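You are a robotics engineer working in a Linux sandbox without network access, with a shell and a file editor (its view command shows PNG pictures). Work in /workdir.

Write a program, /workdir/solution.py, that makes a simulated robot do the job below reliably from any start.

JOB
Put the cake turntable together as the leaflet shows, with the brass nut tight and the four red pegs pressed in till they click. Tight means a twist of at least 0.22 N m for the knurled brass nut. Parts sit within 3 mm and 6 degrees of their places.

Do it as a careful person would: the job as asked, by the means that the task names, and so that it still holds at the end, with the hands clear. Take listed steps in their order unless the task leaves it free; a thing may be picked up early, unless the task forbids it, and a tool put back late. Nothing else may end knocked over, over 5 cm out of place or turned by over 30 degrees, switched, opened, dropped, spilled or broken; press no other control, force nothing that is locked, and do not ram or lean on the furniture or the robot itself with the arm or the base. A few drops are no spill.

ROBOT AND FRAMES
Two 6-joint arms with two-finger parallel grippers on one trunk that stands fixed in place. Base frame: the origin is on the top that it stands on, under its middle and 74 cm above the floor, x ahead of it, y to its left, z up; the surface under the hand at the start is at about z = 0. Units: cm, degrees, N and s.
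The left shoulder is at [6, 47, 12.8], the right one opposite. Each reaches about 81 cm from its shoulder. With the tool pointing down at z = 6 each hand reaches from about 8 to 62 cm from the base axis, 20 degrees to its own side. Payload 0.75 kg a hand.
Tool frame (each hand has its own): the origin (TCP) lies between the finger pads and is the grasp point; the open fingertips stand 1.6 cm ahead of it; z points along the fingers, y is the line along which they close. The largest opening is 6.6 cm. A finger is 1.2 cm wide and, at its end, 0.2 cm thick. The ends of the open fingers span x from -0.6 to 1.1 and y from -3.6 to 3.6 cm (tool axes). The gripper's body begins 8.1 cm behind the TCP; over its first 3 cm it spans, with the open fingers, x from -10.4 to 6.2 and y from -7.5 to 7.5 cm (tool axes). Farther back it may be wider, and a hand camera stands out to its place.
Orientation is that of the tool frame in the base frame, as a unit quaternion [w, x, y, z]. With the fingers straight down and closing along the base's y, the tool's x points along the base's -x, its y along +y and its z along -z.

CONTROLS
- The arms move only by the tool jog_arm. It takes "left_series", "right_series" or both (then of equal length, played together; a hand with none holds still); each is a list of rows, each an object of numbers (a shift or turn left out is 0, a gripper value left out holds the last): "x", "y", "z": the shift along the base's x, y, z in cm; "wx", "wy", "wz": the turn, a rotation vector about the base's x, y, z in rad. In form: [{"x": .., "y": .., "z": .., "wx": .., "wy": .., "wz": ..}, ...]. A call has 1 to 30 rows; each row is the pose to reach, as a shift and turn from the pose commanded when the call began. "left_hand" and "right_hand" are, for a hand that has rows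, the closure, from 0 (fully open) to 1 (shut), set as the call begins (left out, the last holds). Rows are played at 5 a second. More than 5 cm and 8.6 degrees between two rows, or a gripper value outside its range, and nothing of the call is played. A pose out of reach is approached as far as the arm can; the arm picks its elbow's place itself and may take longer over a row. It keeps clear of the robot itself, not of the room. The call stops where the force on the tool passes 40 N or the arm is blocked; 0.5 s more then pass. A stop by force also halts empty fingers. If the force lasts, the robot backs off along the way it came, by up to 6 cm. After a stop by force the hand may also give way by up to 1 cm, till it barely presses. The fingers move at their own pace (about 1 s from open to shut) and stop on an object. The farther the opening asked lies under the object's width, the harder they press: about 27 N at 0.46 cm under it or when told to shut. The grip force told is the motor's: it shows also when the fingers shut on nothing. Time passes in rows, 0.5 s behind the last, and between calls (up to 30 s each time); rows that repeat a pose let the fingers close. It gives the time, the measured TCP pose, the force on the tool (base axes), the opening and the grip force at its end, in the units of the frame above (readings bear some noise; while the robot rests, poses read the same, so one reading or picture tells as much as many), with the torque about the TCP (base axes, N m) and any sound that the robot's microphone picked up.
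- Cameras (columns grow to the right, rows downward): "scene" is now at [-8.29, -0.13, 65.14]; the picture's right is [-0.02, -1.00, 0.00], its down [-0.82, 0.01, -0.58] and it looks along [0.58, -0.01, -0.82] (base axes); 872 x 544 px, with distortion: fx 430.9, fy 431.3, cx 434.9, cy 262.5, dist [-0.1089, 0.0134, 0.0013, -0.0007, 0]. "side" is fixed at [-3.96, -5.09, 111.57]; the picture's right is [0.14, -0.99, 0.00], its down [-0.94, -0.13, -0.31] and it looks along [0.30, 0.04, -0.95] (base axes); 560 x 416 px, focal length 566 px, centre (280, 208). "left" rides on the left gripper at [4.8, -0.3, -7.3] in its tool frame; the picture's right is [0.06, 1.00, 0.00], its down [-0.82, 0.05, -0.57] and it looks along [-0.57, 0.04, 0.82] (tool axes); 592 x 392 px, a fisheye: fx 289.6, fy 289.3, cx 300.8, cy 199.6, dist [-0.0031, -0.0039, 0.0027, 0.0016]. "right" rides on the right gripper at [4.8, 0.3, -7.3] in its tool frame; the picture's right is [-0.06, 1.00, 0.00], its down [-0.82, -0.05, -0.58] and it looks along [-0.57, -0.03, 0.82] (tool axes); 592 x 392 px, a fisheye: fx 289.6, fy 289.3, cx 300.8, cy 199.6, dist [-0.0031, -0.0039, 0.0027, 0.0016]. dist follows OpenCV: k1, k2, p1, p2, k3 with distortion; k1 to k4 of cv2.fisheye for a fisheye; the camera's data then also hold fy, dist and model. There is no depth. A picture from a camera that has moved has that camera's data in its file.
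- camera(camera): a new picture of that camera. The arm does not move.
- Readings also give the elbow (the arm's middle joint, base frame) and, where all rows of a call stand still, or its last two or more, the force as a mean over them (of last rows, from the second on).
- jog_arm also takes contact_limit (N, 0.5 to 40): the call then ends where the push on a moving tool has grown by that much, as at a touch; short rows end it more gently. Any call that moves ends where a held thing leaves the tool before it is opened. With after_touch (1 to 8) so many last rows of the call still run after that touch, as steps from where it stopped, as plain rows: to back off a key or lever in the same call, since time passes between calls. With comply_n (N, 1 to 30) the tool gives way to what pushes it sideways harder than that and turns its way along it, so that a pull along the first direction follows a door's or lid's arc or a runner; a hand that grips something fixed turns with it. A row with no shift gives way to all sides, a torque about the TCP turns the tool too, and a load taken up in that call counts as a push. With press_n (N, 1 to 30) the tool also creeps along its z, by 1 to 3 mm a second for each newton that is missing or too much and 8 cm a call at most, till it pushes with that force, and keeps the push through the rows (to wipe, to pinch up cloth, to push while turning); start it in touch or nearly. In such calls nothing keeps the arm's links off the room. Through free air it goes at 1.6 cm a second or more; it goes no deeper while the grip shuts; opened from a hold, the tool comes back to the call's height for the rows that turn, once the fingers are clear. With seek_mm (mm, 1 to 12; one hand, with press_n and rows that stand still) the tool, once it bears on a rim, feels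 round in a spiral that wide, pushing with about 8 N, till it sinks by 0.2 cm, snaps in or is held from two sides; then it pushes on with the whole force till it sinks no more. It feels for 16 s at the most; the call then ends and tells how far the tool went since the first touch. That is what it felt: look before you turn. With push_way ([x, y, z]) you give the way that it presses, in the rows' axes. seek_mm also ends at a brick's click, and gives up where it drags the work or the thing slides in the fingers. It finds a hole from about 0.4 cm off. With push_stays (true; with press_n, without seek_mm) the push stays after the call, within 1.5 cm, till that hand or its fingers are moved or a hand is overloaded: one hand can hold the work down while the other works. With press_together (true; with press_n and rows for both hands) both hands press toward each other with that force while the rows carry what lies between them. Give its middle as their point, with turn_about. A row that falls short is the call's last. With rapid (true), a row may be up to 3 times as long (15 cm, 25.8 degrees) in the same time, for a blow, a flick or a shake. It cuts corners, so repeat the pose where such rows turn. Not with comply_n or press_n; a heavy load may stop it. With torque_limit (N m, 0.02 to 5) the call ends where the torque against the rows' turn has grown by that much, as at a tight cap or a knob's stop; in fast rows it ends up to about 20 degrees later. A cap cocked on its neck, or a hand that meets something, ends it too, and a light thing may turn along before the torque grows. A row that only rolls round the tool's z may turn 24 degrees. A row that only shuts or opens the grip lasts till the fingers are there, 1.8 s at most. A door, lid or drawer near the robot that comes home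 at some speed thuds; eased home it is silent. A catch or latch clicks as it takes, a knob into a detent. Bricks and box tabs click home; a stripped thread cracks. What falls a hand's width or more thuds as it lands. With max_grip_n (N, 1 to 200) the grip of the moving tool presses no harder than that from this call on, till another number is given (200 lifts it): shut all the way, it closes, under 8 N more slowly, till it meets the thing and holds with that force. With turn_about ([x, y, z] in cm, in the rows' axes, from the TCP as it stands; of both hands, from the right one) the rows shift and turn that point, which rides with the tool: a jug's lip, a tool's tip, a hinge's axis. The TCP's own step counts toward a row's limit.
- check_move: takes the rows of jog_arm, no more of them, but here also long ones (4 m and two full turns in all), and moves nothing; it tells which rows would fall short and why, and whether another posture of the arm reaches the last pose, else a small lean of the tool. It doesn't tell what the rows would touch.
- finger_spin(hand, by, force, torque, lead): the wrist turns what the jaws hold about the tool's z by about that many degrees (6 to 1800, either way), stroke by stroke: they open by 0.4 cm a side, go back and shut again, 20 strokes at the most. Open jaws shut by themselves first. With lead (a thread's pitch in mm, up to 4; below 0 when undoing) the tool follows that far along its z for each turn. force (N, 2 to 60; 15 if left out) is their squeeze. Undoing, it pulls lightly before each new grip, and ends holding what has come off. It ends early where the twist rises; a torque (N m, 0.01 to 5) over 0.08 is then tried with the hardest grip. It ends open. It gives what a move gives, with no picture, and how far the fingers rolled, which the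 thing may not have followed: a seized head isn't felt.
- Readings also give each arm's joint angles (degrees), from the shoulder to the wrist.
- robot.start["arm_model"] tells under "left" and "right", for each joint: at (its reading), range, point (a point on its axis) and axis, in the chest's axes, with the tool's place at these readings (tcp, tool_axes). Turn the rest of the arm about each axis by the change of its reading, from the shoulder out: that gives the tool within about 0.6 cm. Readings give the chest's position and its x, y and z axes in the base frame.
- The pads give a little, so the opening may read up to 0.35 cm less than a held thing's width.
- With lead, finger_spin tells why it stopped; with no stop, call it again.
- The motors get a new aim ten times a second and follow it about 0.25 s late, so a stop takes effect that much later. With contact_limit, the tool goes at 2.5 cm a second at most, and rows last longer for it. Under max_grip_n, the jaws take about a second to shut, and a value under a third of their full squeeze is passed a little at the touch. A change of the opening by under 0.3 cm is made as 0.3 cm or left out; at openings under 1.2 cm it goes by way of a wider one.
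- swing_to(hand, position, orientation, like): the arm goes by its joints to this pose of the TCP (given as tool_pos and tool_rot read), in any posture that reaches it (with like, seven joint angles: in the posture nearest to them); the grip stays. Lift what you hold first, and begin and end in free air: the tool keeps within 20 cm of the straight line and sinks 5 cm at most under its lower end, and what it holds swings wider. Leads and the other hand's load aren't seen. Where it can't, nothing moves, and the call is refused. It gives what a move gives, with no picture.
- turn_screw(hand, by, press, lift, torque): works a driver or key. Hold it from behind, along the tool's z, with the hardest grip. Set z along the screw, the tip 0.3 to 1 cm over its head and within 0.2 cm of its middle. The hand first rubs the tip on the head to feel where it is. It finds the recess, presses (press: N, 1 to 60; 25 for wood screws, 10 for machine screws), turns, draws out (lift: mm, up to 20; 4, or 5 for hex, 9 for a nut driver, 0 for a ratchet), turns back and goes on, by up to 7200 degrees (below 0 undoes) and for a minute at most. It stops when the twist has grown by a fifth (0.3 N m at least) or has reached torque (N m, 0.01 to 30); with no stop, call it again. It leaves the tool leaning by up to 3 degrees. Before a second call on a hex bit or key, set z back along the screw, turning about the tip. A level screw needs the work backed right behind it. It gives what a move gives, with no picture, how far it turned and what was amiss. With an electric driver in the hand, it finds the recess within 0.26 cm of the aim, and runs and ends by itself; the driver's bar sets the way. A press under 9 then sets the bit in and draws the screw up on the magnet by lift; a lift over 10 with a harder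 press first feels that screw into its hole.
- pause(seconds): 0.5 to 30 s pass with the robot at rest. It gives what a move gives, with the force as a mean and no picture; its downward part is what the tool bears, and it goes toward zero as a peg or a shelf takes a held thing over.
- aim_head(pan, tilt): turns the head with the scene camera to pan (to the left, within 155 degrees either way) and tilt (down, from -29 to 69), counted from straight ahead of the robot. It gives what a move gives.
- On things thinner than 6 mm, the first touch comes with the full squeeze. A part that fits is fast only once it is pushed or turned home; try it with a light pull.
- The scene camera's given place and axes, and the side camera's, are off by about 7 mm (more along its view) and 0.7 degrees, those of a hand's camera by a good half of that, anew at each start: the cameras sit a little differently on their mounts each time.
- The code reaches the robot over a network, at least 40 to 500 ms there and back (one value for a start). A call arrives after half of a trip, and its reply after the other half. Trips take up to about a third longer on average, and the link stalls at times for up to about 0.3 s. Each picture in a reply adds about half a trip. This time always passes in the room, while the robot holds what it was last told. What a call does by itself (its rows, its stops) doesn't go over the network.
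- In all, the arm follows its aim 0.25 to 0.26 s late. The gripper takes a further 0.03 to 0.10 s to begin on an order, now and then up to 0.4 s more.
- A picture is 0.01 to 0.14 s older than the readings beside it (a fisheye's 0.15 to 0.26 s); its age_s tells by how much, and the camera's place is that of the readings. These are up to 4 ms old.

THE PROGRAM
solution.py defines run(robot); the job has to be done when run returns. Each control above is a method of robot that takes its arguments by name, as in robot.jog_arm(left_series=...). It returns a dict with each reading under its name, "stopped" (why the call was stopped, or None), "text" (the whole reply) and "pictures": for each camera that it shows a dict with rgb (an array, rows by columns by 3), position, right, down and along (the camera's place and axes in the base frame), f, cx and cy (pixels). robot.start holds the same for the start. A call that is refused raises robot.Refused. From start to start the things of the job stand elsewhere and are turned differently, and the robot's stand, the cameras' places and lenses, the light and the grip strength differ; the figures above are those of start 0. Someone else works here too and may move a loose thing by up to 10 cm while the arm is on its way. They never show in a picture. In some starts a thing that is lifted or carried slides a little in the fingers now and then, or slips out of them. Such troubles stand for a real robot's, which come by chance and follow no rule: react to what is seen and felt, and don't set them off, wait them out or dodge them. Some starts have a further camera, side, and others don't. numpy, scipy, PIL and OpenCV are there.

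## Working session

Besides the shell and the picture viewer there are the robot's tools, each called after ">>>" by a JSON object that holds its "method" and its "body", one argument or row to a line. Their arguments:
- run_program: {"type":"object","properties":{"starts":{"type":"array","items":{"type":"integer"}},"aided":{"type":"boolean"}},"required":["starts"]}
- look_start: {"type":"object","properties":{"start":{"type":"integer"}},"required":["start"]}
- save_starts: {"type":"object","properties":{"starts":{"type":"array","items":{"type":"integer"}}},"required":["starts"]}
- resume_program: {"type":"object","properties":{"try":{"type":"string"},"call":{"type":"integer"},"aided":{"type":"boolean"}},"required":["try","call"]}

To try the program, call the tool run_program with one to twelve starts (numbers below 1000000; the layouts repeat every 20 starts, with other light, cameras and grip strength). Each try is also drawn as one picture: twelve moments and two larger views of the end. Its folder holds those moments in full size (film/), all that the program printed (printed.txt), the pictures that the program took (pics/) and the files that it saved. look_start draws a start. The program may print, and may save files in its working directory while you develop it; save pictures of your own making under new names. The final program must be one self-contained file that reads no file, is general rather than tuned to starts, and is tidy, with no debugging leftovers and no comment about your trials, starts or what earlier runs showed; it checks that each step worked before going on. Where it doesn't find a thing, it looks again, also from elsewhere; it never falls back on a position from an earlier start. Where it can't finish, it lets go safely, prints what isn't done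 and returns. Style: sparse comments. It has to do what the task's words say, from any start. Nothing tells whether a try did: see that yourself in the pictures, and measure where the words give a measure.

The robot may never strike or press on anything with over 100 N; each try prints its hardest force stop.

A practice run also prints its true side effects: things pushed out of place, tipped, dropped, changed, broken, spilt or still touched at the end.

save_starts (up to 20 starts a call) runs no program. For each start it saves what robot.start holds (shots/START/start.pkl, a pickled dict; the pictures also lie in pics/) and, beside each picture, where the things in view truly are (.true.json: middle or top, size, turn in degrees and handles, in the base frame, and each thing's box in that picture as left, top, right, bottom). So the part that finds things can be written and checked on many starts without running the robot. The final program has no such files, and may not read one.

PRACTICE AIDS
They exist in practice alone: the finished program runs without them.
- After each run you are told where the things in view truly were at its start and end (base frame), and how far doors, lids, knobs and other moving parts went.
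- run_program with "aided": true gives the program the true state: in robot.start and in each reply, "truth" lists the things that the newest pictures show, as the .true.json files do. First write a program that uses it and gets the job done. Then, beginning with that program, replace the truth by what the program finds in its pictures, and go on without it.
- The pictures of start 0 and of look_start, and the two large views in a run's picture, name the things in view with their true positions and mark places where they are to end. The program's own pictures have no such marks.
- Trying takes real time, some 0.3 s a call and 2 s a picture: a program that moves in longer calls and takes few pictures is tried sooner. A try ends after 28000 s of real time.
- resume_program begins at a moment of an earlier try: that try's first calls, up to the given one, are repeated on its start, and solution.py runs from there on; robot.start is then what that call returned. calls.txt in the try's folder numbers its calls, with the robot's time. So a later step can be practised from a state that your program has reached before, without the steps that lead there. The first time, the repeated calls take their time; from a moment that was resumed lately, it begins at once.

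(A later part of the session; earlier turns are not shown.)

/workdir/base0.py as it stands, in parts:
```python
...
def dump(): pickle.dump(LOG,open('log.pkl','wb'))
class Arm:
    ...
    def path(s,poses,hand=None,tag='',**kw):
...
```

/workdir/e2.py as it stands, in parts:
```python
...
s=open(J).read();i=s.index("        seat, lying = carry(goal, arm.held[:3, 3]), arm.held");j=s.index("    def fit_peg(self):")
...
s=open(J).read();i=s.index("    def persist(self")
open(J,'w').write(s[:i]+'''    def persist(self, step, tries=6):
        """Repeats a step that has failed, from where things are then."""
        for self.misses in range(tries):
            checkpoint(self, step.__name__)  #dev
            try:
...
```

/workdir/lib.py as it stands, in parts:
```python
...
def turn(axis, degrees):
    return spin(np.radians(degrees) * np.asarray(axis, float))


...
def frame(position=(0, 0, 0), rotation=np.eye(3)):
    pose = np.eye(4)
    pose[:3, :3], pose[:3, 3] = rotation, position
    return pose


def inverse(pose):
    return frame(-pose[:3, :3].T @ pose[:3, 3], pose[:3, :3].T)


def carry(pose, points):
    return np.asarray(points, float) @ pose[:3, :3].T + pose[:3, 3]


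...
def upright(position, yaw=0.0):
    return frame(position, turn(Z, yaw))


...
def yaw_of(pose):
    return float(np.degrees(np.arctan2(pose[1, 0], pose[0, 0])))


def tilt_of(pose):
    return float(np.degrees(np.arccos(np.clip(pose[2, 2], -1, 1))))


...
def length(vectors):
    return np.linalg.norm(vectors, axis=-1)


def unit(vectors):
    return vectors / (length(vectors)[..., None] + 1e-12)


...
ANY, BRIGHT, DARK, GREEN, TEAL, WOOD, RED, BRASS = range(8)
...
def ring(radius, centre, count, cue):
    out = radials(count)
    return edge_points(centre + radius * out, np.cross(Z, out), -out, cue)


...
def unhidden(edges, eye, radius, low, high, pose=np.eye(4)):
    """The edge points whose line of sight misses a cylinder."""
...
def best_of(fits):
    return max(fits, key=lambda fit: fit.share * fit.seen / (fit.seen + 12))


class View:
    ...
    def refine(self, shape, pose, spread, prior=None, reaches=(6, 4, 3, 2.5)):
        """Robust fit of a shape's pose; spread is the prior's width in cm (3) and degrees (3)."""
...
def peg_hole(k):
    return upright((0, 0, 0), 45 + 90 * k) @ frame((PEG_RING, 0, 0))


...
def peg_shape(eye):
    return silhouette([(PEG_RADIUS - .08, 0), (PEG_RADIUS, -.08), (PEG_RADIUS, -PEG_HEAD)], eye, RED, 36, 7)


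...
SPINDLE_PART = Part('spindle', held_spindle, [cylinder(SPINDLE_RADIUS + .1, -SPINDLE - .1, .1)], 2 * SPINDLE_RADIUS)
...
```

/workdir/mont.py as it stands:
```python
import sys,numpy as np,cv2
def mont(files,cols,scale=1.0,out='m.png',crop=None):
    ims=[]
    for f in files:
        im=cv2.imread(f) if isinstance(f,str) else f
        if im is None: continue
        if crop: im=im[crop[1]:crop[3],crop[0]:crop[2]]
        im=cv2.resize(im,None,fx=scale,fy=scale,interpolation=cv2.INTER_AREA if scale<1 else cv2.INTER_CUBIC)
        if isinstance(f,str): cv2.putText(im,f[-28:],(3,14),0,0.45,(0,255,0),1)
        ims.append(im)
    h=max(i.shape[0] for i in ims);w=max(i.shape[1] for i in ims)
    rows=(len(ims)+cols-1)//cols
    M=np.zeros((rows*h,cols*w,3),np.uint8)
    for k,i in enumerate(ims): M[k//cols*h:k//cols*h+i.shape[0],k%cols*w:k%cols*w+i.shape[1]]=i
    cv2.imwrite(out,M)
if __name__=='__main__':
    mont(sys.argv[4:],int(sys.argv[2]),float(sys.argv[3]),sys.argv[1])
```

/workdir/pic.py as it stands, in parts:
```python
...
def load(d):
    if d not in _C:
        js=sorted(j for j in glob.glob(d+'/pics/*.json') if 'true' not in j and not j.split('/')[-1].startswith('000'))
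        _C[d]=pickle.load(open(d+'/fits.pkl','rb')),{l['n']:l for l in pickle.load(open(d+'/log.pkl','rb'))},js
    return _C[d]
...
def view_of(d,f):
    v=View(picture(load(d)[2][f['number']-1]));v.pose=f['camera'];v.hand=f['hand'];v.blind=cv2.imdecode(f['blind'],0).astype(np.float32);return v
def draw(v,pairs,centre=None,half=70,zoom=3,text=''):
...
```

```bash
cd /workdir; cat > t12.py <<'EOF'
import sys
from pic import *
rows=[]
for d in sorted(glob.glob('runs/03[01]*')):
    F,L,js=load(d);R=[]
    for fh in F:
        if fh['name']!='held' or 'platter' not in fh['state']['done']: continue
        fp=[f for f in F if f['n']==fh['n'] and f['name']=='platter']
        if not fp: continue
        fp=fp[0];T=L[fh['n']]['r'].get('truth') or []
        pl=[t for t in T if 'platter' in t['name']];pg=[t for t in T if 'peg' in t['name'] and t['centre'][2]>12.2]
        if not pl or not pg or pl[0]['tilt']>1: continue
        pl,pg=pl[0],pg[0];k=len(fp['state']['in_platter'])
        peg=fp['hand']@inverse(fh['hand'])@fh['poses'][0];hole=(fp['poses'][0]@peg_hole(k))[:3,3]
        est=carry(peg,-1.1*Z)-hole
        P=upright((*pl['centre'][:2],11.22),pl['yaw'])
        c=np.array([pg['centre'][0],pg['centre'][1],(np.mean(pg['foot_top_z'])+pg['centre'][2])/2])
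        th=min(((P@peg_hole(j))[:3,3] for j in range(4)),key=lambda h:length(h-c))
        e=est-(c-th)
        hd=yaw_of(fp['hand'])+180
        R.append([*(turn(Z,-hd)@e),pg['tilt'],tilt_of(peg),k])
    if R:
        R=np.array(R);g=R[R[:,3]<4]
        if len(g): print(d[5:],len(g),g[:,:3].mean(0),g[:,:3].std(0),'tilt',R[:,3].astype(int)[:14]);rows.append(g)
R=np.vstack(rows);print(R[:,:3].mean(0),R[:,:3].std(0))
for k in range(3): print(k,R[R[:,5]==k][:,:3].mean(0))
EOF
python3 t12.py
```

```text
030_start100 8 [ 0.05 -0.01 -0.11] [0.04 0.06 0.01] tilt [1 1 1 1 0 0 2 1]
030_start101 11 [ 0.06 -0.01 -0.07] [0.09 0.13 0.34] tilt [2 1 2 1 2 2 1 1 2 1 2]
030_start102 7 [ 0.   -0.   -0.07] [0.03 0.04 0.04] tilt [2 1 1 1 1 1 4 3]
030_start103 6 [ 0.09  0.01 -0.05] [0.08 0.04 0.09] tilt [2 2 2 1 2 1]
030_start104 10 [ 0.1   0.02 -0.15] [0.06 0.04 0.05] tilt [3 1 2 1 2 2 1 1 2 0]
030_start105 8 [ 0.05 -0.05 -0.11] [0.04 0.06 0.09] tilt [2 1 1 1 0 1 0 4 3]
030_start106 6 [ 0.04 -0.01 -0.06] [0.04 0.09 0.16] tilt [2 2 2 1 2 1]
030_start107 17 [ 0.07 -0.   -0.01] [0.08 0.11 0.28] tilt [2 1 2 1 1 1 1 1 1 1 1 1 1 1]
030_start108 6 [ 0.13  0.02 -0.1 ] [0.08 0.02 0.02] tilt [2 0 1 0 2 1]
030_start109 15 [ 0.12 -0.03 -0.09] [0.05 0.05 0.15] tilt [1 1 2 2 1 2 1 1 2 1 2 1 0 1]
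030_start110 10 [ 0.02 -0.01 -0.07] [0.07 0.04 0.04] tilt [2 1 1 2 1 2 1 1 1 1]
030_start111 8 [ 0.16 -0.03 -0.01] [0.08 0.15 0.35] tilt [2 1 2 1 2 2 1 1]
031_start112 7 [ 0.17 -0.01 -0.15] [0.07 0.03 0.09] tilt [1 2 2 1 1 2 4 3]
031_start113 7 [ 0.03  0.03 -0.08] [0.03 0.07 0.03] tilt [2 1 2 1 5 3 1 1]
031_start114 7 [ 0.04 -0.02 -0.08] [0.04 0.04 0.04] tilt [2 1 2 1 2 2 1]
031_start115 6 [ 0.08  0.03 -0.07] [0.06 0.04 0.07] tilt [2 1 1 1 1 1]
031_start116 6 [ 0.09  0.04 -0.11] [0.04 0.08 0.15] tilt [2 1 2 1 2 1]
031_start117 6 [ 0.09  0.01 -0.08] [0.04 0.07 0.03] tilt [2 0 2 1 1 1]
031_start118 9 [ 0.16 -0.02 -0.1 ] [0.05 0.03 0.09] tilt [3 2 2 7 5 9 6 2 1 1 2 1 8 6]
031_start119 7 [ 0.12  0.01 -0.07] [0.03 0.05 0.17] tilt [2 1 2 1 2 1 4 2]
031_start120 6 [ 0.09 -0.02 -0.08] [0.07 0.03 0.02] tilt [2 1 2 1 1 1]
031_start121 18 [ 0.16 -0.01 -0.08] [0.13 0.09 0.37] tilt [1 1 4 2 2 2 2 2 3 2 3 3 3 2]
031_start122 7 [ 0.02  0.04 -0.06] [0.07 0.02 0.02] tilt [2 1 1 1 1 1 1]
031_start123 8 [ 0.11 -0.02 -0.05] [0.04 0.04 0.03] tilt [2 1 2 1 2 1 1 1]
[ 0.09 -0.   -0.08] [0.08 0.08 0.19]
0 [ 0.1   0.01 -0.09]
1 [ 0.07 -0.02 -0.06]
2 [ 0.1  -0.   -0.08]
```

```bash
cd /workdir; cat > t13.py <<'EOF'
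import sys
from pic import *
ims=[]
for d in sorted(glob.glob('runs/03[01]*'))[::1]:
    F,L,js=load(d)
    fh=[f for f in F if f['name']=='held' and 'platter' in f['state']['done']][1]
    v=view_of(d,fh)
    ims.append(draw(v,[],carry(fh['poses'][0],-.8*Z),45,3,d[-3:]))
cv2.imwrite('m1.png',np.vstack([np.hstack(ims[i:i+6]) for i in range(0,24,6)]))
EOF
python3 t13.py
```

```text
(no output)
```

View /workdir/m1.png

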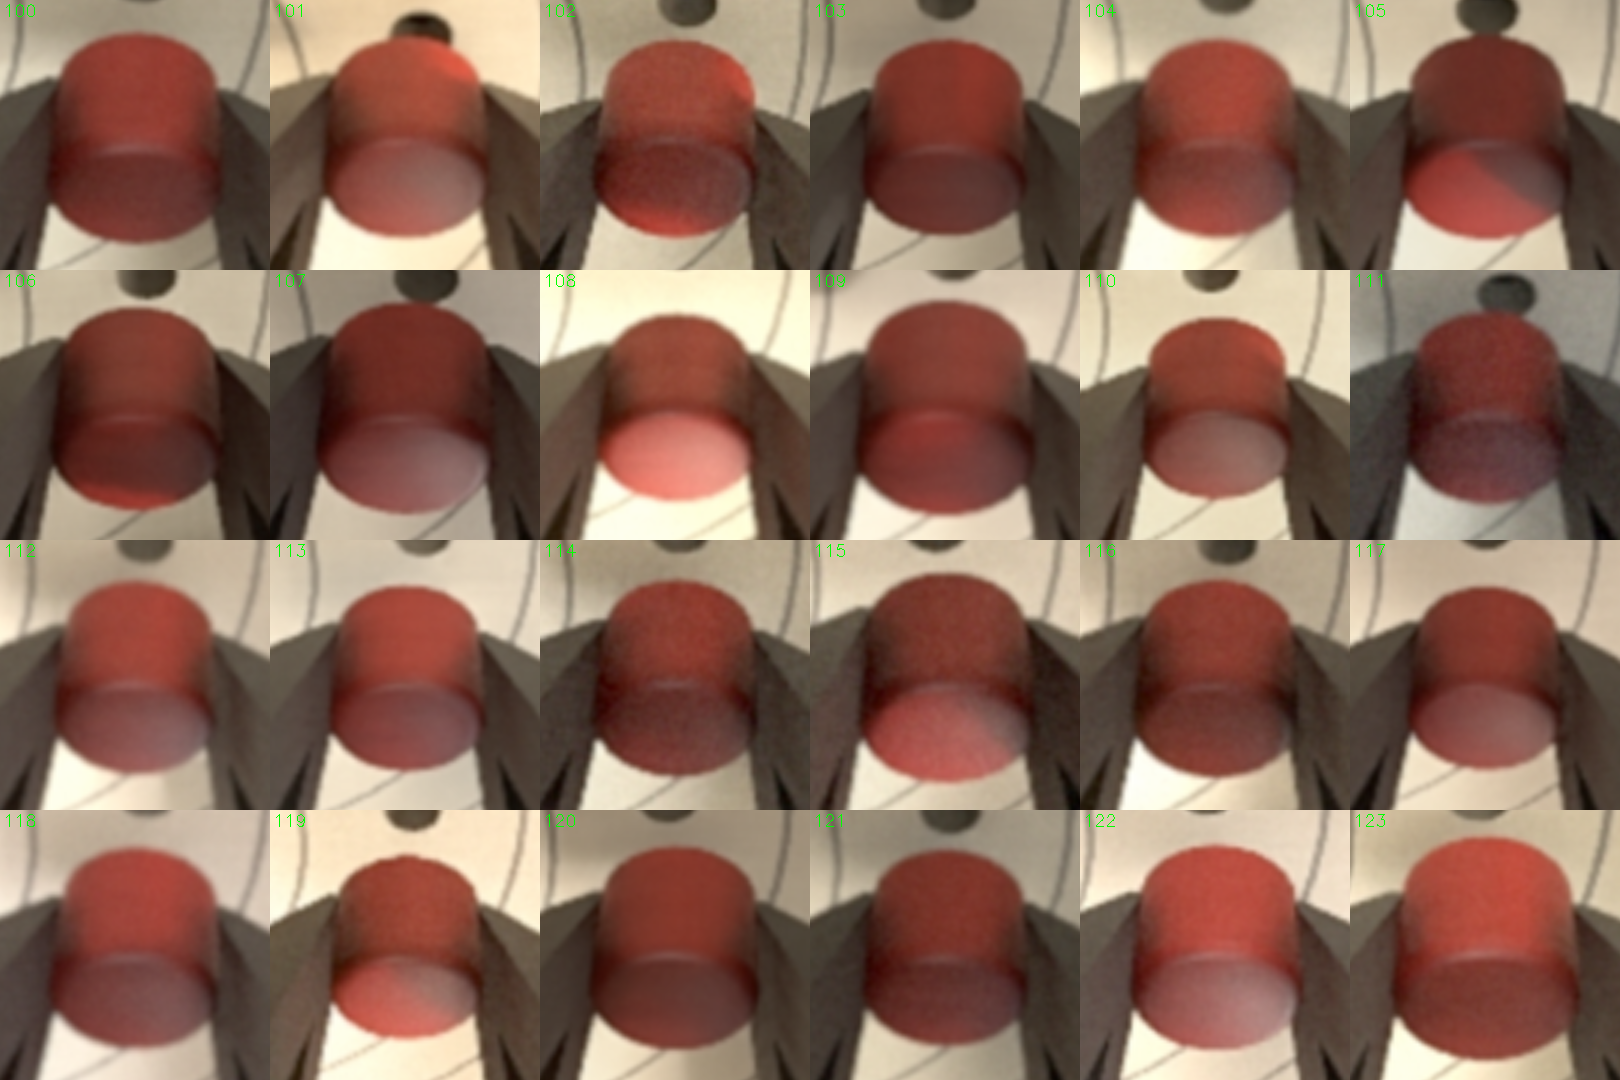

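```bash
cd /workdir; cat > t14.py <<'EOF'
import sys,lib
from pic import *
def cases():
    out=[]
    for d in sorted(glob.glob('runs/03[01]*')):
        F,L,js=load(d)
        for fh in F:
            if fh['name']!='held' or 'platter' not in fh['state']['done']: continue
            fp=[f for f in F if f['n']==fh['n'] and f['name']=='platter']
            if not fp: continue
            fp=fp[0];T=L[fh['n']]['r'].get('truth') or []
            pl=[t for t in T if 'platter' in t['name']];pg=[t for t in T if 'peg' in t['name'] and t['centre'][2]>12.2]
            if not pl or not pg or pl[0]['tilt']>1: continue
            pl,pg=pl[0],pg[0];k=len(fp['state']['in_platter'])
            C=fp['hand']@inverse(fh['hand'])
            P=upright((*pl['centre'][:2],11.22),pl['yaw'])
            c=np.array([pg['centre'][0],pg['centre'][1],(np.mean(pg['foot_top_z'])+pg['centre'][2])/2])
            th=min(((P@peg_hole(j))[:3,3] for j in range(4)),key=lambda h:length(h-c))
            v=view_of(d,fh);v.pose=C@v.pose;v.log=None
            out.append(dict(d=d[-3:],n=fh['n'],v=v,peg=C@fh['poses'][0],hole=(fp['poses'][0]@peg_hole(k))[:3,3],rel=c-th,tilt=pg['tilt'],hand=fp['hand']))
    return out
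import os
if os.path.exists('/tmp/pegs.pkl'): CS=pickle.load(open('/tmp/pegs.pkl','rb'))
else:
    CS=cases()
    for c in CS: c['v'].rgb=c['v'].rgb.astype(np.float16);c['v'].blind=c['v'].blind.astype(np.uint8)
    pickle.dump(CS,open('/tmp/pegs.pkl','wb'))
def test(shape,spread,gamma=1,verbose=False,pitches=(0,)):
    R=[]
    for c in CS:
        v=copy.copy(c['v']);v.rgb=(255*(v.rgb.astype(np.float32)/255)**gamma);v.blind=v.blind.astype(np.float32)
        v.pose=inverse(c['hand'])@v.pose;h=inverse(c['hand'])@c['peg']
        f=best_of(v.refine(shape,frame(h[:3,3],turn(Y,p)@h[:3,:3]),spread) for p in pitches);peg=c['hand']@f.pose
        hd=yaw_of(c['hand'])+180;e=turn(Z,-hd)@(carry(peg,-1.1*Z)-c['hole']-c['rel']);ax=turn(Z,-hd)@peg[:3,2]
        R.append([int(c['d']),*e,np.degrees(ax[0]),np.degrees(ax[1]),c['tilt'],f.share])
    R=np.array(R);g=R[(R[:,6]<4)&(abs(R[:,3])<.4)]
    per=np.array([g[g[:,0]==s].mean(0) for s in np.unique(g[:,0])])
    print('bias',per[:,1:6].mean(0),'between starts',per[:,1:6].std(0),'share',g[:,7].mean().round(2),np.percentile(g[:,7],5).round(2))
    if verbose: print(R[R[:,6]>=4][:,[0,1,3,4,6,7]]);print(per[:,[0,1,3,4]].T)
def withtop(r,z=0,cue=GREEN,n=36,w=.5):
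    def shape(eye):
        top=ring(r,z*Z,n,cue)
        return np.vstack([peg_shape(eye),top[unit(top[:,:3]*[1,1,0])@unit(eye*[1,1,0])>w]])
    return shape
if __name__=='__main__':
    S=(.15,.1,.12,1,1.5,1)
    for g in (1,1.5,2.2): print(g,end=' ');test(peg_shape,S,g)
    for g in (1,1.5,2.2):
        for r in (.82,.88): print('top',g,r,end=' ');test(withtop(r),(.3,.1,.3,1,6,1),g)
EOF
time python3 t14.py
```

```text
1 bias [ 0.09 -0.   -0.09  0.18  0.15] between starts [0.05 0.03 0.04 0.14 0.12] share 1.0 0.96
1.5 bias [ 0.06 -0.   -0.06  0.19  0.15] between starts [0.05 0.03 0.04 0.14 0.12] share 1.0 1.0
2.2 bias [ 0.01 -0.01 -0.02  0.29  0.14] between starts [0.04 0.03 0.05 0.14 0.12] share 1.0 1.0
top 1 0.82 bias [ 0.08 -0.   -0.08  1.17  0.27] between starts [0.05 0.03 0.04 0.43 0.16] share 0.92 0.86
top 1 0.88 bias [ 0.06 -0.   -0.07  2.96  0.3 ] between starts [0.05 0.03 0.04 0.43 0.16] share 0.91 0.85
top 1.5 0.82 bias [ 0.04 -0.   -0.06  1.24  0.28] between starts [0.04 0.03 0.05 0.47 0.16] share 0.91 0.84
top 1.5 0.88 bias [ 0.03 -0.   -0.05  2.98  0.29] between starts [0.04 0.03 0.05 0.44 0.17] share 0.9 0.84
top 2.2 0.82 bias [-0.01 -0.01 -0.01  1.34  0.21] between starts [0.03 0.03 0.05 0.56 0.16] share 0.87 0.79
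top 2.2 0.88 bias [-0.03 -0.01  0.01  2.93  0.23] between starts [0.03 0.03 0.05 0.49 0.16] share 0.87 0.8
real	0m36.292s
user	0m33.757s
sys	0m2.454s
```

```bash
cd /workdir; python3 - <<'EOF'
from t14 import *
def withpin(r):
    base=withtop(r)
    def shape(eye):
        e=base(eye)
        return unhidden(e,eye,0,-1,0) if 0 else e
    return shape
test(withtop(.82),(.3,.1,.3,1,6,1),2.2,True)
test(withtop(.82),(.3,.1,.3,1,6,1),2.2,True,(0,-8,8,-16,16))
EOF
```

```text
bias [-0.01 -0.01 -0.01  1.34  0.21] between starts [0.03 0.03 0.05 0.56 0.16] share 0.87 0.79
[[102.    -0.02  -0.06   3.19   4.     0.79]
 [105.    -0.07   0.13   2.9    4.     0.8 ]
 [112.     0.01  -0.16   2.86   4.     0.86]
 [113.    -0.06   0.     3.62   5.     0.94]
 [118.     0.07  -0.15   5.81   7.     0.84]
 [118.    -0.04  -0.16   3.87   5.     0.84]
 [118.     0.04  -0.03   7.24   9.     0.89]
 [118.    -0.01  -0.07   5.19   6.     0.79]
 [118.    -0.08  -0.01   5.89   8.     0.89]
 [118.     0.06  -0.04   4.43   6.     0.89]
 [118.     0.02  -0.07   5.96   8.     0.77]
 [118.     0.03  -0.07   5.14   7.     0.8 ]
 [118.     0.11  -0.03   9.47  13.     0.75]
 [118.     0.07  -0.03   9.29  13.     0.76]
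 [118.     0.09  -0.15  11.57  15.     0.76]
 [118.     0.11  -0.08   9.43  13.     0.71]
 [118.     0.06  -0.06  13.29  17.     0.82]
 [118.    -0.01  -0.07  10.4   14.     0.74]
 [118.    -0.01  -0.16  11.33  15.     0.73]
 [118.     0.03  -0.14  10.2   13.     0.68]
 [118.     0.2   -0.09  14.5   18.     0.81]
 [118.     0.1   -0.21   4.55   7.     0.86]
 [118.     0.05  -0.07   2.42   5.     0.81]
 [118.     0.04   0.05   2.43   5.     0.86]
 [118.     0.16  -0.04   5.82   8.     0.86]
 [118.     0.08  -0.05   3.86   6.     0.89]
 [118.     0.06   0.08   2.88   5.     0.89]
 [118.     0.03  -0.15   5.31   7.     0.89]
 [118.     0.02  -0.05   2.51   5.     0.92]
 [118.     0.17  -0.16   5.26   8.     0.86]
 [118.     0.03  -0.08   2.73   5.     0.89]
 [118.     0.09  -0.05   3.23   5.     0.92]
 [118.     0.08  -0.     2.93   5.     0.92]
 [118.     0.18  -0.11   5.4    8.     0.94]
 [118.     0.14  -0.12   3.25   5.     0.92]
 [118.     0.14   0.04   3.33   6.     0.95]
 [118.     0.17  -0.07   3.21   6.     0.86]
 [118.     0.18   0.07   3.65   6.     0.89]
 [118.     0.2   -0.     3.2    6.     0.89]
 [119.     0.13  -0.05   3.14   4.     0.79]
 [121.    -0.04  -0.07   2.77   4.     0.92]]
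[[100.   101.   102.   103.   104.   105.   106.   107.   108.   109.   110.   111.   112.   113.   114.   115.   116.   117.   118.   119.   120.   121.   122.   123.  ]
 [ -0.04  -0.03  -0.06  -0.02   0.01  -0.03  -0.07  -0.02   0.04   0.01  -0.06  -0.     0.05  -0.06  -0.05  -0.    -0.03  -0.02   0.04   0.01  -0.     0.02  -0.04   0.04]
 [ -0.02  -0.13  -0.01   0.05  -0.05  -0.04   0.04   0.05  -0.02   0.01   0.    -0.13  -0.03   0.01   0.01   0.     0.01   0.01   0.01   0.03   0.01   0.07  -0.     0.02]
 [  0.52   2.61   1.19   1.07   0.84   1.44   1.24   1.12   2.57   1.94   1.9    0.91   0.85   0.34   1.17   1.35   1.41   2.35   1.11   1.39   1.31   1.3    1.04   1.27]]
bias [-0.02 -0.01 -0.    1.6   0.22] between starts [0.04 0.03 0.05 0.85 0.17] share 0.88 0.79
[[102.    -0.02  -0.06   3.61   4.     0.82]
 [105.    -0.07   0.13   2.9    4.     0.8 ]
 [112.     0.01  -0.16   2.86   4.     0.86]
 [113.    -0.07   0.01   4.37   5.     0.97]
 [118.     0.07  -0.15   5.81   7.     0.84]
 [118.    -0.04  -0.16   3.87   5.     0.84]
 [118.     0.04  -0.03   7.24   9.     0.89]
 [118.    -0.    -0.08   4.95   6.     0.82]
 [118.    -0.08  -0.01   5.89   8.     0.89]
 [118.     0.06  -0.04   4.43   6.     0.89]
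 [118.     0.01  -0.06   6.24   8.     0.8 ]
 [118.     0.02  -0.06   5.3    7.     0.83]
 [118.     0.11  -0.03   9.65  13.     0.76]
 [118.     0.07  -0.03   9.29  13.     0.76]
 [118.     0.09  -0.15  11.79  15.     0.79]
 [118.     0.11  -0.08   9.43  13.     0.71]
 [118.     0.06  -0.06  13.29  17.     0.82]
 [118.    -0.01  -0.07  10.4   14.     0.74]
 [118.    -0.03  -0.15  11.72  15.     0.74]
 [118.     0.03  -0.14  10.2   13.     0.68]
 [118.     0.2   -0.09  14.5   18.     0.81]
 [118.     0.1   -0.21   4.55   7.     0.86]
 [118.     0.06  -0.07   2.3    5.     0.83]
 [118.     0.04   0.05   2.43   5.     0.86]
 [118.     0.18  -0.05   5.5    8.     0.89]
 [118.     0.08  -0.05   3.86   6.     0.89]
 [118.     0.06   0.08   2.88   5.     0.89]
 [118.     0.03  -0.15   5.31   7.     0.89]
 [118.     0.02  -0.05   2.51   5.     0.92]
 [118.     0.17  -0.16   5.33   8.     0.86]
 [118.     0.03  -0.08   2.73   5.     0.89]
 [118.     0.09  -0.05   3.23   5.     0.92]
 [118.     0.08  -0.     2.93   5.     0.92]
 [118.     0.2   -0.12   5.1    8.     0.95]
 [118.     0.14  -0.12   3.25   5.     0.92]
 [118.     0.14   0.04   3.33   6.     0.95]
 [118.     0.17  -0.07   3.08   6.     0.89]
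 [118.     0.18   0.07   3.65   6.     0.89]
 [118.     0.21  -0.01   3.17   6.     0.89]
 [119.     0.13  -0.05   3.14   4.     0.79]
 [121.    -0.04  -0.07   2.77   4.     0.92]]
[[100.   101.   102.   103.   104.   105.   106.   107.   108.   109.   110.   111.   112.   113.   114.   115.   116.   117.   118.   119.   120.   121.   122.   123.  ]
 [ -0.03  -0.04  -0.06  -0.02   0.01  -0.03  -0.07  -0.06   0.04   0.    -0.07  -0.     0.06  -0.06  -0.05  -0.03  -0.03  -0.03   0.04  -0.01  -0.     0.02  -0.04   0.04]
 [ -0.02  -0.13  -0.01   0.05  -0.05  -0.04   0.04   0.04  -0.02   0.01   0.01  -0.13  -0.04   0.01   0.01   0.02   0.01   0.02   0.     0.04   0.01   0.07  -0.     0.02]
 [  0.34   2.83   1.19   1.04   0.82   1.44   1.24   2.96   2.55   2.46   2.96   0.7    0.79   0.44   1.23   3.24   1.53   2.66   1.02   1.91   1.34   1.29   1.2    1.27]]
```

```bash
cd /workdir; cat > t15.py <<'EOF'
from pic import *
CS=[]
for d in sorted(glob.glob('runs/03[01]*')):
    F,L,js=load(d)
    for fh in F:
        if fh['name']!='held' or 'spindle' in fh['state']['done'] or 'nut' not in fh['state']['done']: continue
        fp=[f for f in F if f['n']==fh['n'] and f['name']=='cover']
        if not fp: continue
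        fp=fp[0];T=L[fh['n']]['r'].get('truth') or []
        b=[t for t in T if 'base' in t['name']];s=[t for t in T if 'spindle' in t['name']]
        if not b or not s: continue
        C=fp['hand']@inverse(fh['hand']);v=view_of(d,fh);v.pose=C@v.pose;v.log=None
        CS.append(dict(d=d[-3:],v=v,peg=C@fh['poses'][0],hole=fp['poses'][0][:3,3],rel=np.array(s[0]['centre'])-[*b[0]['centre'][:2],7.6],tilt=s[0]['tilt'],hand=fp['hand']))
def test(shape,spread,gamma=1):
    R=[]
    for c in CS:
        v=copy.copy(c['v']);v.rgb=(255*(v.rgb.astype(np.float32)/255)**gamma)
        v.pose=inverse(c['hand'])@v.pose;h=inverse(c['hand'])@c['peg']
        f=v.refine(shape,h,spread);peg=c['hand']@f.pose
        hd=yaw_of(c['hand'])+180;e=turn(Z,-hd)@(carry(peg,-1.9*Z)-c['hole']-c['rel']);ax=turn(Z,-hd)@peg[:3,2]
        R.append([int(c['d']),*e,np.degrees(ax[0]),np.degrees(ax[1]),c['tilt'],f.share])
    R=np.array(R);g=R[(R[:,6]<4)&(abs(R[:,3])<.5)]
    per=np.array([g[g[:,0]==s].mean(0) for s in np.unique(g[:,0])])
    print(len(g),'bias',per[:,1:7].mean(0),'between starts',per[:,1:6].std(0),'share',g[:,7].mean().round(2),np.percentile(g[:,7],5).round(2))
for g in (1,1.5,2.2): test(held_spindle,SPINDLE_PART.shift,g)
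EOF
python3 t15.py; grep -h -A3 "\] insert 2.43" runs/03[01]*/said.txt | grep -v "^--" | grep -E "insert|#|TROUBLE" | cut -c1-90 | awk 'NR<=200' | grep -c . ; grep -c "spindle did not" runs/03[01]*/said.txt | grep -v ":0"; grep -h "felt\|feel\|spiral" runs/03[01]*/said.txt | cut -c1-200 | head -20
```

```text
59 bias [ 0.06  0.01 -0.14  0.78  0.08  0.91] between starts [0.09 0.05 0.07 0.87 0.3 ] share 0.84 0.71
59 bias [ 0.08  0.02 -0.15  0.84  0.12  0.91] between starts [0.09 0.05 0.07 0.88 0.29] share 0.85 0.75
59 bias [ 0.09  0.02 -0.15  0.85  0.23  0.91] between starts [0.09 0.05 0.07 0.92 0.3 ] share 0.85 0.74
108
runs/030_start101/said.txt:1
```

```bash
cd /workdir; awk '/===== fit_peg/{c++} c==1' runs/031_start112/said.txt | cut -c1-150 | tail -14;  awk '/===== fit_nut/{c++} /===== fit_spindle/{c=0} c>=1' runs/031_start112/said.txt | grep -E "stroke|\] nut |#|TROUBLE|=====" | cut -c1-170 | head -90
```

```text
[721 930s] detail [-0.02 -0.04] 25 1.0
[721 930s] to go [ 0.01 -0.01 -1.97]
[722 932s] settled [ 0.01  0.01 -0.94]
[723 933s] sunk [-0.14  0.16 -0.38] [ 3.6 -3.7  7.2]
[724 935s] press 12 [-0.33  0.38 -0.18] [ 4.7 -4.9 11.9]
   # 725 jog_arm ['heard: snap']
[725 937s] press 16 [-0.46  0.53  0.18] [ 4.1 -3.3 17.3]
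[730 942s] marks [-0.01 -0.01 -0.   -0.    0.   -3.23] 34 0.65
[730 942s] left platter [39.72  5.19 11.33] rv[0.  0.  5.6] 180 0.68 [-0.   0.8 -1.6  3.4  2.5 -3.1]
[730 942s] sits [ 0.17 -0.15  0.08 -0.02 -0.12 -0.  ] 54 0.43
[732 944s] marks [-0.02 -0.02 -0.   -0.    0.   -3.41] 34 0.65
[732 944s] left platter [39.69  5.18 11.34] rv[0.  0.  5.6] 205 0.7 [-0.   0.8 -1.6  3.4  2.4 -3.1]
[732 944s] sits [ 0.2  -0.18  0.06 -0.01 -0.16 -0.  ] 54 0.48
[732 944s] [([43.7, 9.4, 11.6], -86.0, 2)] [([39.1, 4.7, 9.9], -90.0, 0)] [([39.2, 4.7, 5.7], -86.0, 0)]
[223 303s] ===== fit_nut
[243 332s] nut sunk 0.92 [-0.08  0.08  3.1 ] [([39.5, 4.7, 10.0], -109.0, 0)] [([39.5, 4.7, 5.7], -84.0, 0)]
[244 337s] stroke 157.86 4.51 0.09 [-12.   14.4 -11.4]
[247 342s] nut [ 0.16 -0.13  3.17] 72 0.69 [([39.5, 4.7, 9.9], 94.0, 0)] [([39.5, 4.7, 5.7], -84.0, 0)]
[255 358s] stroke 317.71 4.51 0.05 [ 11.  -14.5   5.4]
[258 363s] nut [ 0.16 -0.06  2.91] 72 0.65 [([39.5, 4.7, 9.7], 137.0, 0)] [([39.5, 4.7, 5.7], -84.0, 0)]
[266 382s] stroke 318.66 4.29 0.04 [ 4.2 -8.5  6.3]
[269 388s] nut [ 0.18 -0.08  2.73] 73 0.71 [([39.2, 4.6, 9.6], -173.0, 0)] [([39.2, 4.6, 5.7], -86.0, 0)]
   # 277 jog_arm ['stopped in row 3 (left hand): the torque grew by the amount asked']
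[280 407s] stroke 305.01 4.33 0.48 [-3.   3.3  0.2]
[283 412s] nut [ 0.15 -0.1   2.59] 72 0.74 [([39.2, 4.6, 9.4], -123.0, 0)] [([39.2, 4.6, 5.7], -86.0, 0)]
   # 290 jog_arm ['stopped in row 3 (left hand): the torque grew by the amount asked']
[298 430s] stroke 13.92 4.33 0.39 [-3.7  2.5 -0.4]
[301 432s] nut [ 0.15 -0.12  2.59] 73 0.6 [([39.2, 4.6, 9.4], -123.0, 0)] [([39.2, 4.6, 5.7], -86.0, 0)]
   # 308 jog_arm ['stopped in row 4 (left hand): the torque grew by the amount asked']
[316 448s] stroke 15.44 4.33 0.31 [ 5.4 -8.8  5.5]
[319 451s] nut [ 0.17 -0.13  2.62] 73 0.67 [([39.2, 4.6, 9.4], -123.0, 0)] [([39.2, 4.6, 5.7], -86.0, 0)]
   # 326 jog_arm ['stopped in row 3 (left hand): the torque grew by the amount asked']
[334 468s] stroke 14.87 4.33 0.16 [-6.2  8.7 -0.1]
[337 470s] nut [ 0.14 -0.11  2.58] 73 0.63 [([39.2, 4.7, 9.4], -123.0, 0)] [([39.2, 4.7, 5.7], -86.0, 0)]
   # 344 jog_arm ['stopped in row 3 (left hand): the torque grew by the amount asked']
[352 486s] stroke 11.46 4.4 0.08 [ 3.3 -4.9  1. ]
[355 489s] nut [ 0.14 -0.12  2.6 ] 73 0.63 [([39.2, 4.7, 9.4], -123.0, 0)] [([39.2, 4.7, 5.7], -86.0, 0)]
   # 362 jog_arm ['stopped in row 3 (left hand): the torque grew by the amount asked']
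[370 506s] stroke 15.59 4.33 0.29 [-6.9  8.1 -3.8]
[373 508s] nut [ 0.16 -0.09  2.59] 72 0.58 [([39.2, 4.7, 9.4], -123.0, 0)] [([39.2, 4.7, 5.7], -86.0, 0)]
   # 378 jog_arm ['stopped in row 3 (left hand): the torque grew by the amount asked']
[386 524s] stroke 15.18 4.33 0.4 [ 7.  -9.1  4.6]
[389 526s] nut [ 0.16 -0.09  2.57] 72 0.68 [([39.2, 4.7, 9.4], -123.0, 0)] [([39.2, 4.7, 5.7], -86.0, 0)]
   # 392 jog_arm ['stopped in row 3 (left hand): the torque grew by the amount asked']
[400 538s] stroke 13.22 4.37 0.09 [ 2.6 -3.6 -0.2]
[403 540s] nut [ 0.17 -0.09  2.56] 72 0.56 [([39.2, 4.7, 9.4], -123.0, 0)] [([39.2, 4.7, 5.7], -86.0, 0)]
   # 406 jog_arm ['stopped in row 3 (left hand): the torque grew by the amount asked']
[414 552s] stroke 9.38 4.48 0.2 [-5.1  5.4 -0.5]
[417 554s] nut [ 0.17 -0.01  2.47] 72 0.57 [([39.2, 4.7, 9.4], -124.0, 0)] [([39.2, 4.7, 5.7], -86.0, 0)]
   # 420 jog_arm ['stopped in row 3 (left hand): the torque grew by the amount asked']
[428 567s] stroke 13.8 4.37 0.07 [-3.3  3.6  0.4]
[431 569s] nut [ 0.17 -0.11  2.57] 72 0.64 [([39.2, 4.7, 9.4], -124.0, 0)] [([39.2, 4.7, 5.7], -86.0, 0)]
   # 438 jog_arm ['stopped in row 3 (left hand): the torque grew by the amount asked']
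[446 586s] stroke 11.78 4.37 0.19 [-3.6  5.2  0. ]
[449 588s] nut [ 0.17 -0.08  2.55] 72 0.75 [([39.2, 4.7, 9.4], -124.0, 0)] [([39.2, 4.7, 5.7], -86.0, 0)]
[454 595s] TROUBLE the nut did not come tight
[454 595s] ===== fit_nut
[460 605s] stroke 0.0 6.59 -0.01 [ 14.2 -16.3   1.9]
[463 609s] nut [ 0.15 -0.13  2.72] 72 0.68 [([39.2, 4.7, 9.4], -124.0, 0)] [([39.2, 4.7, 5.7], -86.0, 0)]
   # 470 jog_arm ['stopped in row 2 (left hand): the torque grew by the amount asked']
[478 627s] stroke 16.28 4.33 0.38 [ 0.7 -3.1  1. ]
[481 629s] nut [ 0.16 -0.1   2.59] 73 0.6 [([39.2, 4.7, 9.4], -124.0, 0)] [([39.2, 4.7, 5.7], -86.0, 0)]
   # 485 jog_arm ['stopped in row 3 (left hand): the torque grew by the amount asked']
[493 643s] stroke 13.0 4.4 0.09 [ 2.1 -2.4  0.8]
[496 645s] nut [ 0.16 -0.11  2.57] 73 0.63 [([39.2, 4.7, 9.4], -124.0, 0)] [([39.2, 4.7, 5.7], -86.0, 0)]
   # 503 jog_arm ['stopped in row 3 (left hand): the torque grew by the amount asked']
[511 662s] stroke 14.88 4.37 0.16 [  7.6 -10.9   5.7]
[514 665s] nut [ 0.16 -0.1   2.58] 73 0.66 [([39.2, 4.7, 9.4], -124.0, 0)] [([39.2, 4.7, 5.7], -86.0, 0)]
   # 520 jog_arm ['stopped in row 3 (left hand): the torque grew by the amount asked']
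[528 681s] stroke 14.36 4.33 0.11 [  9.7 -11.4   4.9]
[531 683s] nut [ 0.17 -0.1   2.6 ] 72 0.65 [([39.2, 4.7, 9.4], -124.0, 0)] [([39.2, 4.7, 5.7], -86.0, 0)]
   # 538 jog_arm ['stopped in row 3 (left hand): the torque grew by the amount asked']
[546 700s] stroke 11.35 4.4 0.05 [ 3.1 -4.   1.4]
[549 702s] nut [ 0.16 -0.08  2.56] 73 0.64 [([39.2, 4.7, 9.4], -124.0, 0)] [([39.2, 4.7, 5.7], -86.0, 0)]
   # 556 jog_arm ['stopped in row 3 (left hand): the torque grew by the amount asked']
[564 720s] stroke 15.64 4.33 0.28 [ 3.1 -3.6  1.6]
[567 722s] nut [ 0.16 -0.07  2.56] 72 0.62 [([39.2, 4.7, 9.4], -124.0, 0)] [([39.2, 4.7, 5.7], -86.0, 0)]
   # 573 jog_arm ['stopped in row 3 (left hand): the torque grew by the amount asked']
[581 738s] stroke 10.79 4.44 0.18 [-3.3  2.5 -0.4]
[584 740s] nut [ 0.16 -0.1   2.55] 73 0.7 [([39.2, 4.7, 9.4], -124.0, 0)] [([39.2, 4.7, 5.7], -86.0, 0)]
   # 590 jog_arm ['stopped in row 3 (left hand): the torque grew by the amount asked']
[598 756s] stroke 10.32 4.4 0.1 [ 3.4 -4.6  0.7]
[601 758s] nut [ 0.16 -0.11  2.59] 73 0.64 [([39.2, 4.7, 9.4], -124.0, 0)] [([39.2, 4.7, 5.7], -86.0, 0)]
   # 605 jog_arm ['stopped in row 3 (left hand): the torque grew by the amount asked']
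[613 772s] stroke 14.4 4.37 0.14 [-0.7  0.6 -0.6]
[616 774s] nut [ 0.17 -0.07  2.58] 72 0.65 [([39.2, 4.7, 9.4], -124.0, 0)] [([39.2, 4.7, 5.7], -86.0, 0)]
   # 623 jog_arm ['stopped in row 3 (left hand): the torque grew by the amount asked']
[631 792s] stroke 13.71 4.37 0.08 [-1.   0.9 -0.8]
[634 794s] nut [ 0.17 -0.09  2.6 ] 73 0.66 [([39.2, 4.7, 9.4], -124.0, 0)] [([39.2, 4.7, 5.7], -86.0, 0)]
   # 637 jog_arm ['stopped in row 7 (left hand): the torque grew by the amount asked']
[645 808s] stroke 19.76 4.33 0.47 [ 3.6 -6.3  3.1]
[647 809s] nut [ 0.05 -0.02  2.39] 72 0.65 [([39.2, 4.7, 9.4], -125.0, 0)] [([39.2, 4.7, 5.7], -86.0, 0)]
   # 651 jog_arm ['stopped in row 3 (left hand): the torque grew by the amount asked']
[653 817s] stroke 0.08 4.37 0.46 [-3.5  2.7 -0.1]
[655 818s] nut [ 0.04 -0.06  2.42] 73 0.7 [([39.2, 4.7, 9.4], -125.0, 0)] [([39.2, 4.7, 5.7], -86.0, 0)]
```

```bash
cd /workdir; ls runs/031_start112 | grep -E "^v0(301|647|730)"; python3 mont.py m1.png 2 0.75 runs/031_start112/v0301_nuttop.jpg runs/031_start112/v0301_cover.jpg runs/031_start112/v0647_nuttop.jpg runs/031_start112/v0647_cover.jpg; sed -n '/^\[283 /,/^\[301 /p' runs/031_start112/said.txt | cut -c1-150;  sed -n '/^\[634 /,/^\[655 /p' runs/031_start112/said.txt | cut -c1-150; grep -n "def nut_face" -B12 -A8 src/c_shapes.py
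```

```text
v0301_cover.jpg
v0301_nuttop.jpg
v0647_cover.jpg
v0647_nuttop.jpg
v0730_platter.jpg
v0730_sits.jpg
[283 412s] left cover [39.14  5.61  7.69] rv[0.1 0.  5.9] 116 0.93 [-0.  -0.2  0.2  3.2  1.7 -2. ]
[283 412s] nut [ 0.15 -0.1   2.59] 72 0.74 [([39.2, 4.6, 9.4], -123.0, 0)] [([39.2, 4.6, 5.7], -86.0, 0)]
   # 290 jog_arm ['stopped in row 3 (left hand): the torque grew by the amount asked']
[291 423s] tighten -155.23 0.32
[292 424s] tighten -154.46 0.28
[293 424s] tighten -152.58 0.07
[294 426s] tighten -150.5 0.12
[295 427s] tighten -148.01 0.07
[296 428s] tighten -146.02 0.11
[297 429s] tighten -145.1 0.37
[298 430s] tighten -144.93 0.39
[298 430s] stroke 13.92 4.33 0.39 [-3.7  2.5 -0.4]
[301 432s] left cover [39.2   5.61  7.67] rv[ 0.  -0.   5.9] 113 0.93 [-0.  -0.2  0.2  3.2  1.7 -2.1]
[634 794s] left cover [39.12  5.63  7.68] rv[0.  0.  4.9] 114 0.96 [-0.  -0.2  0.2  3.2  1.7 -2. ]
[634 794s] nut [ 0.17 -0.09  2.6 ] 73 0.66 [([39.2, 4.7, 9.4], -124.0, 0)] [([39.2, 4.7, 5.7], -86.0, 0)]
   # 637 jog_arm ['stopped in row 7 (left hand): the torque grew by the amount asked']
[638 802s] tighten -142.45 0.39
[639 802s] tighten -142.29 0.36
[640 803s] tighten -141.62 0.39
[641 805s] tighten -141.12 0.4
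[642 805s] tighten -140.57 0.42
[643 806s] tighten -140.57 0.43
[644 807s] tighten -140.43 0.43
[645 808s] tighten -139.94 0.47
[645 808s] stroke 19.76 4.33 0.47 [ 3.6 -6.3  3.1]
[647 809s] left cover [39.18  5.61  7.71] rv[0.1 0.  4.7] 116 0.89 [-0.  -0.2  0.2  3.2  1.7 -2. ]
[647 809s] nut [ 0.05 -0.02  2.39] 72 0.65 [([39.2, 4.7, 9.4], -125.0, 0)] [([39.2, 4.7, 5.7], -86.0, 0)]
   # 651 jog_arm ['stopped in row 3 (left hand): the torque grew by the amount asked']
[652 816s] tighten -137.27 0.39
[653 817s] tighten -137.41 0.46
[653 817s] stroke 0.08 4.37 0.46 [-3.5  2.7 -0.1]
[655 818s] left cover [39.15  5.71  7.68] rv[-0.1  0.   4.6] 115 0.91 [-0.  -0.2  0.2  3.2  1.7 -2. ]
144-
145-def covered_shape(eye, nut=False, spindle=False):
146-    """The cover as it lies on the base, with the rollers in its windows."""
147-    seats = [frame(-COVER_PLATE * Z) @ pocket(k) for k in range(8)]
148-    rim = ring(BASE_RADIUS, 0, 150, ANY)
149-    rim[facing(rim, eye), 2] = -COVER_PLATE
150-    wheels = np.vstack([moved(sunk_roller(carry(inverse(seat), eye)), seat) for seat in seats])
151-    wheels[:, 9] = BRIGHT
152-    edges = np.vstack([clear_of_rollers(rim, eye, seats), wheels[wheels[:, 2] > .15][::3]])
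153-    return np.vstack([unhidden(edges, eye, HUB_RADIUS + .1, 0, HUB + NUT + spindle), post_shape(eye, nut, spindle)])
154-
155-
156:def nut_face(eye):
157-    outer = ring(NUT_RADIUS, 0, 56, BRASS)
158-    return np.vstack([outer[~facing(outer, eye)], ring(NUT_BORE, 0, 36, ANY)])
159-
160-
161-def nut_shape(eye):
162-    upper, lower = ring(NUT_BORE, 0, 36, BRASS), ring(NUT_BORE, -NUT * Z, 36, BRASS)
163-    inner = np.vstack([upper, lower]) * np.r_[np.ones(6), -np.ones(3), 1]
164-    other = np.where(inner[:, 2] < 0, 0, -NUT)
```

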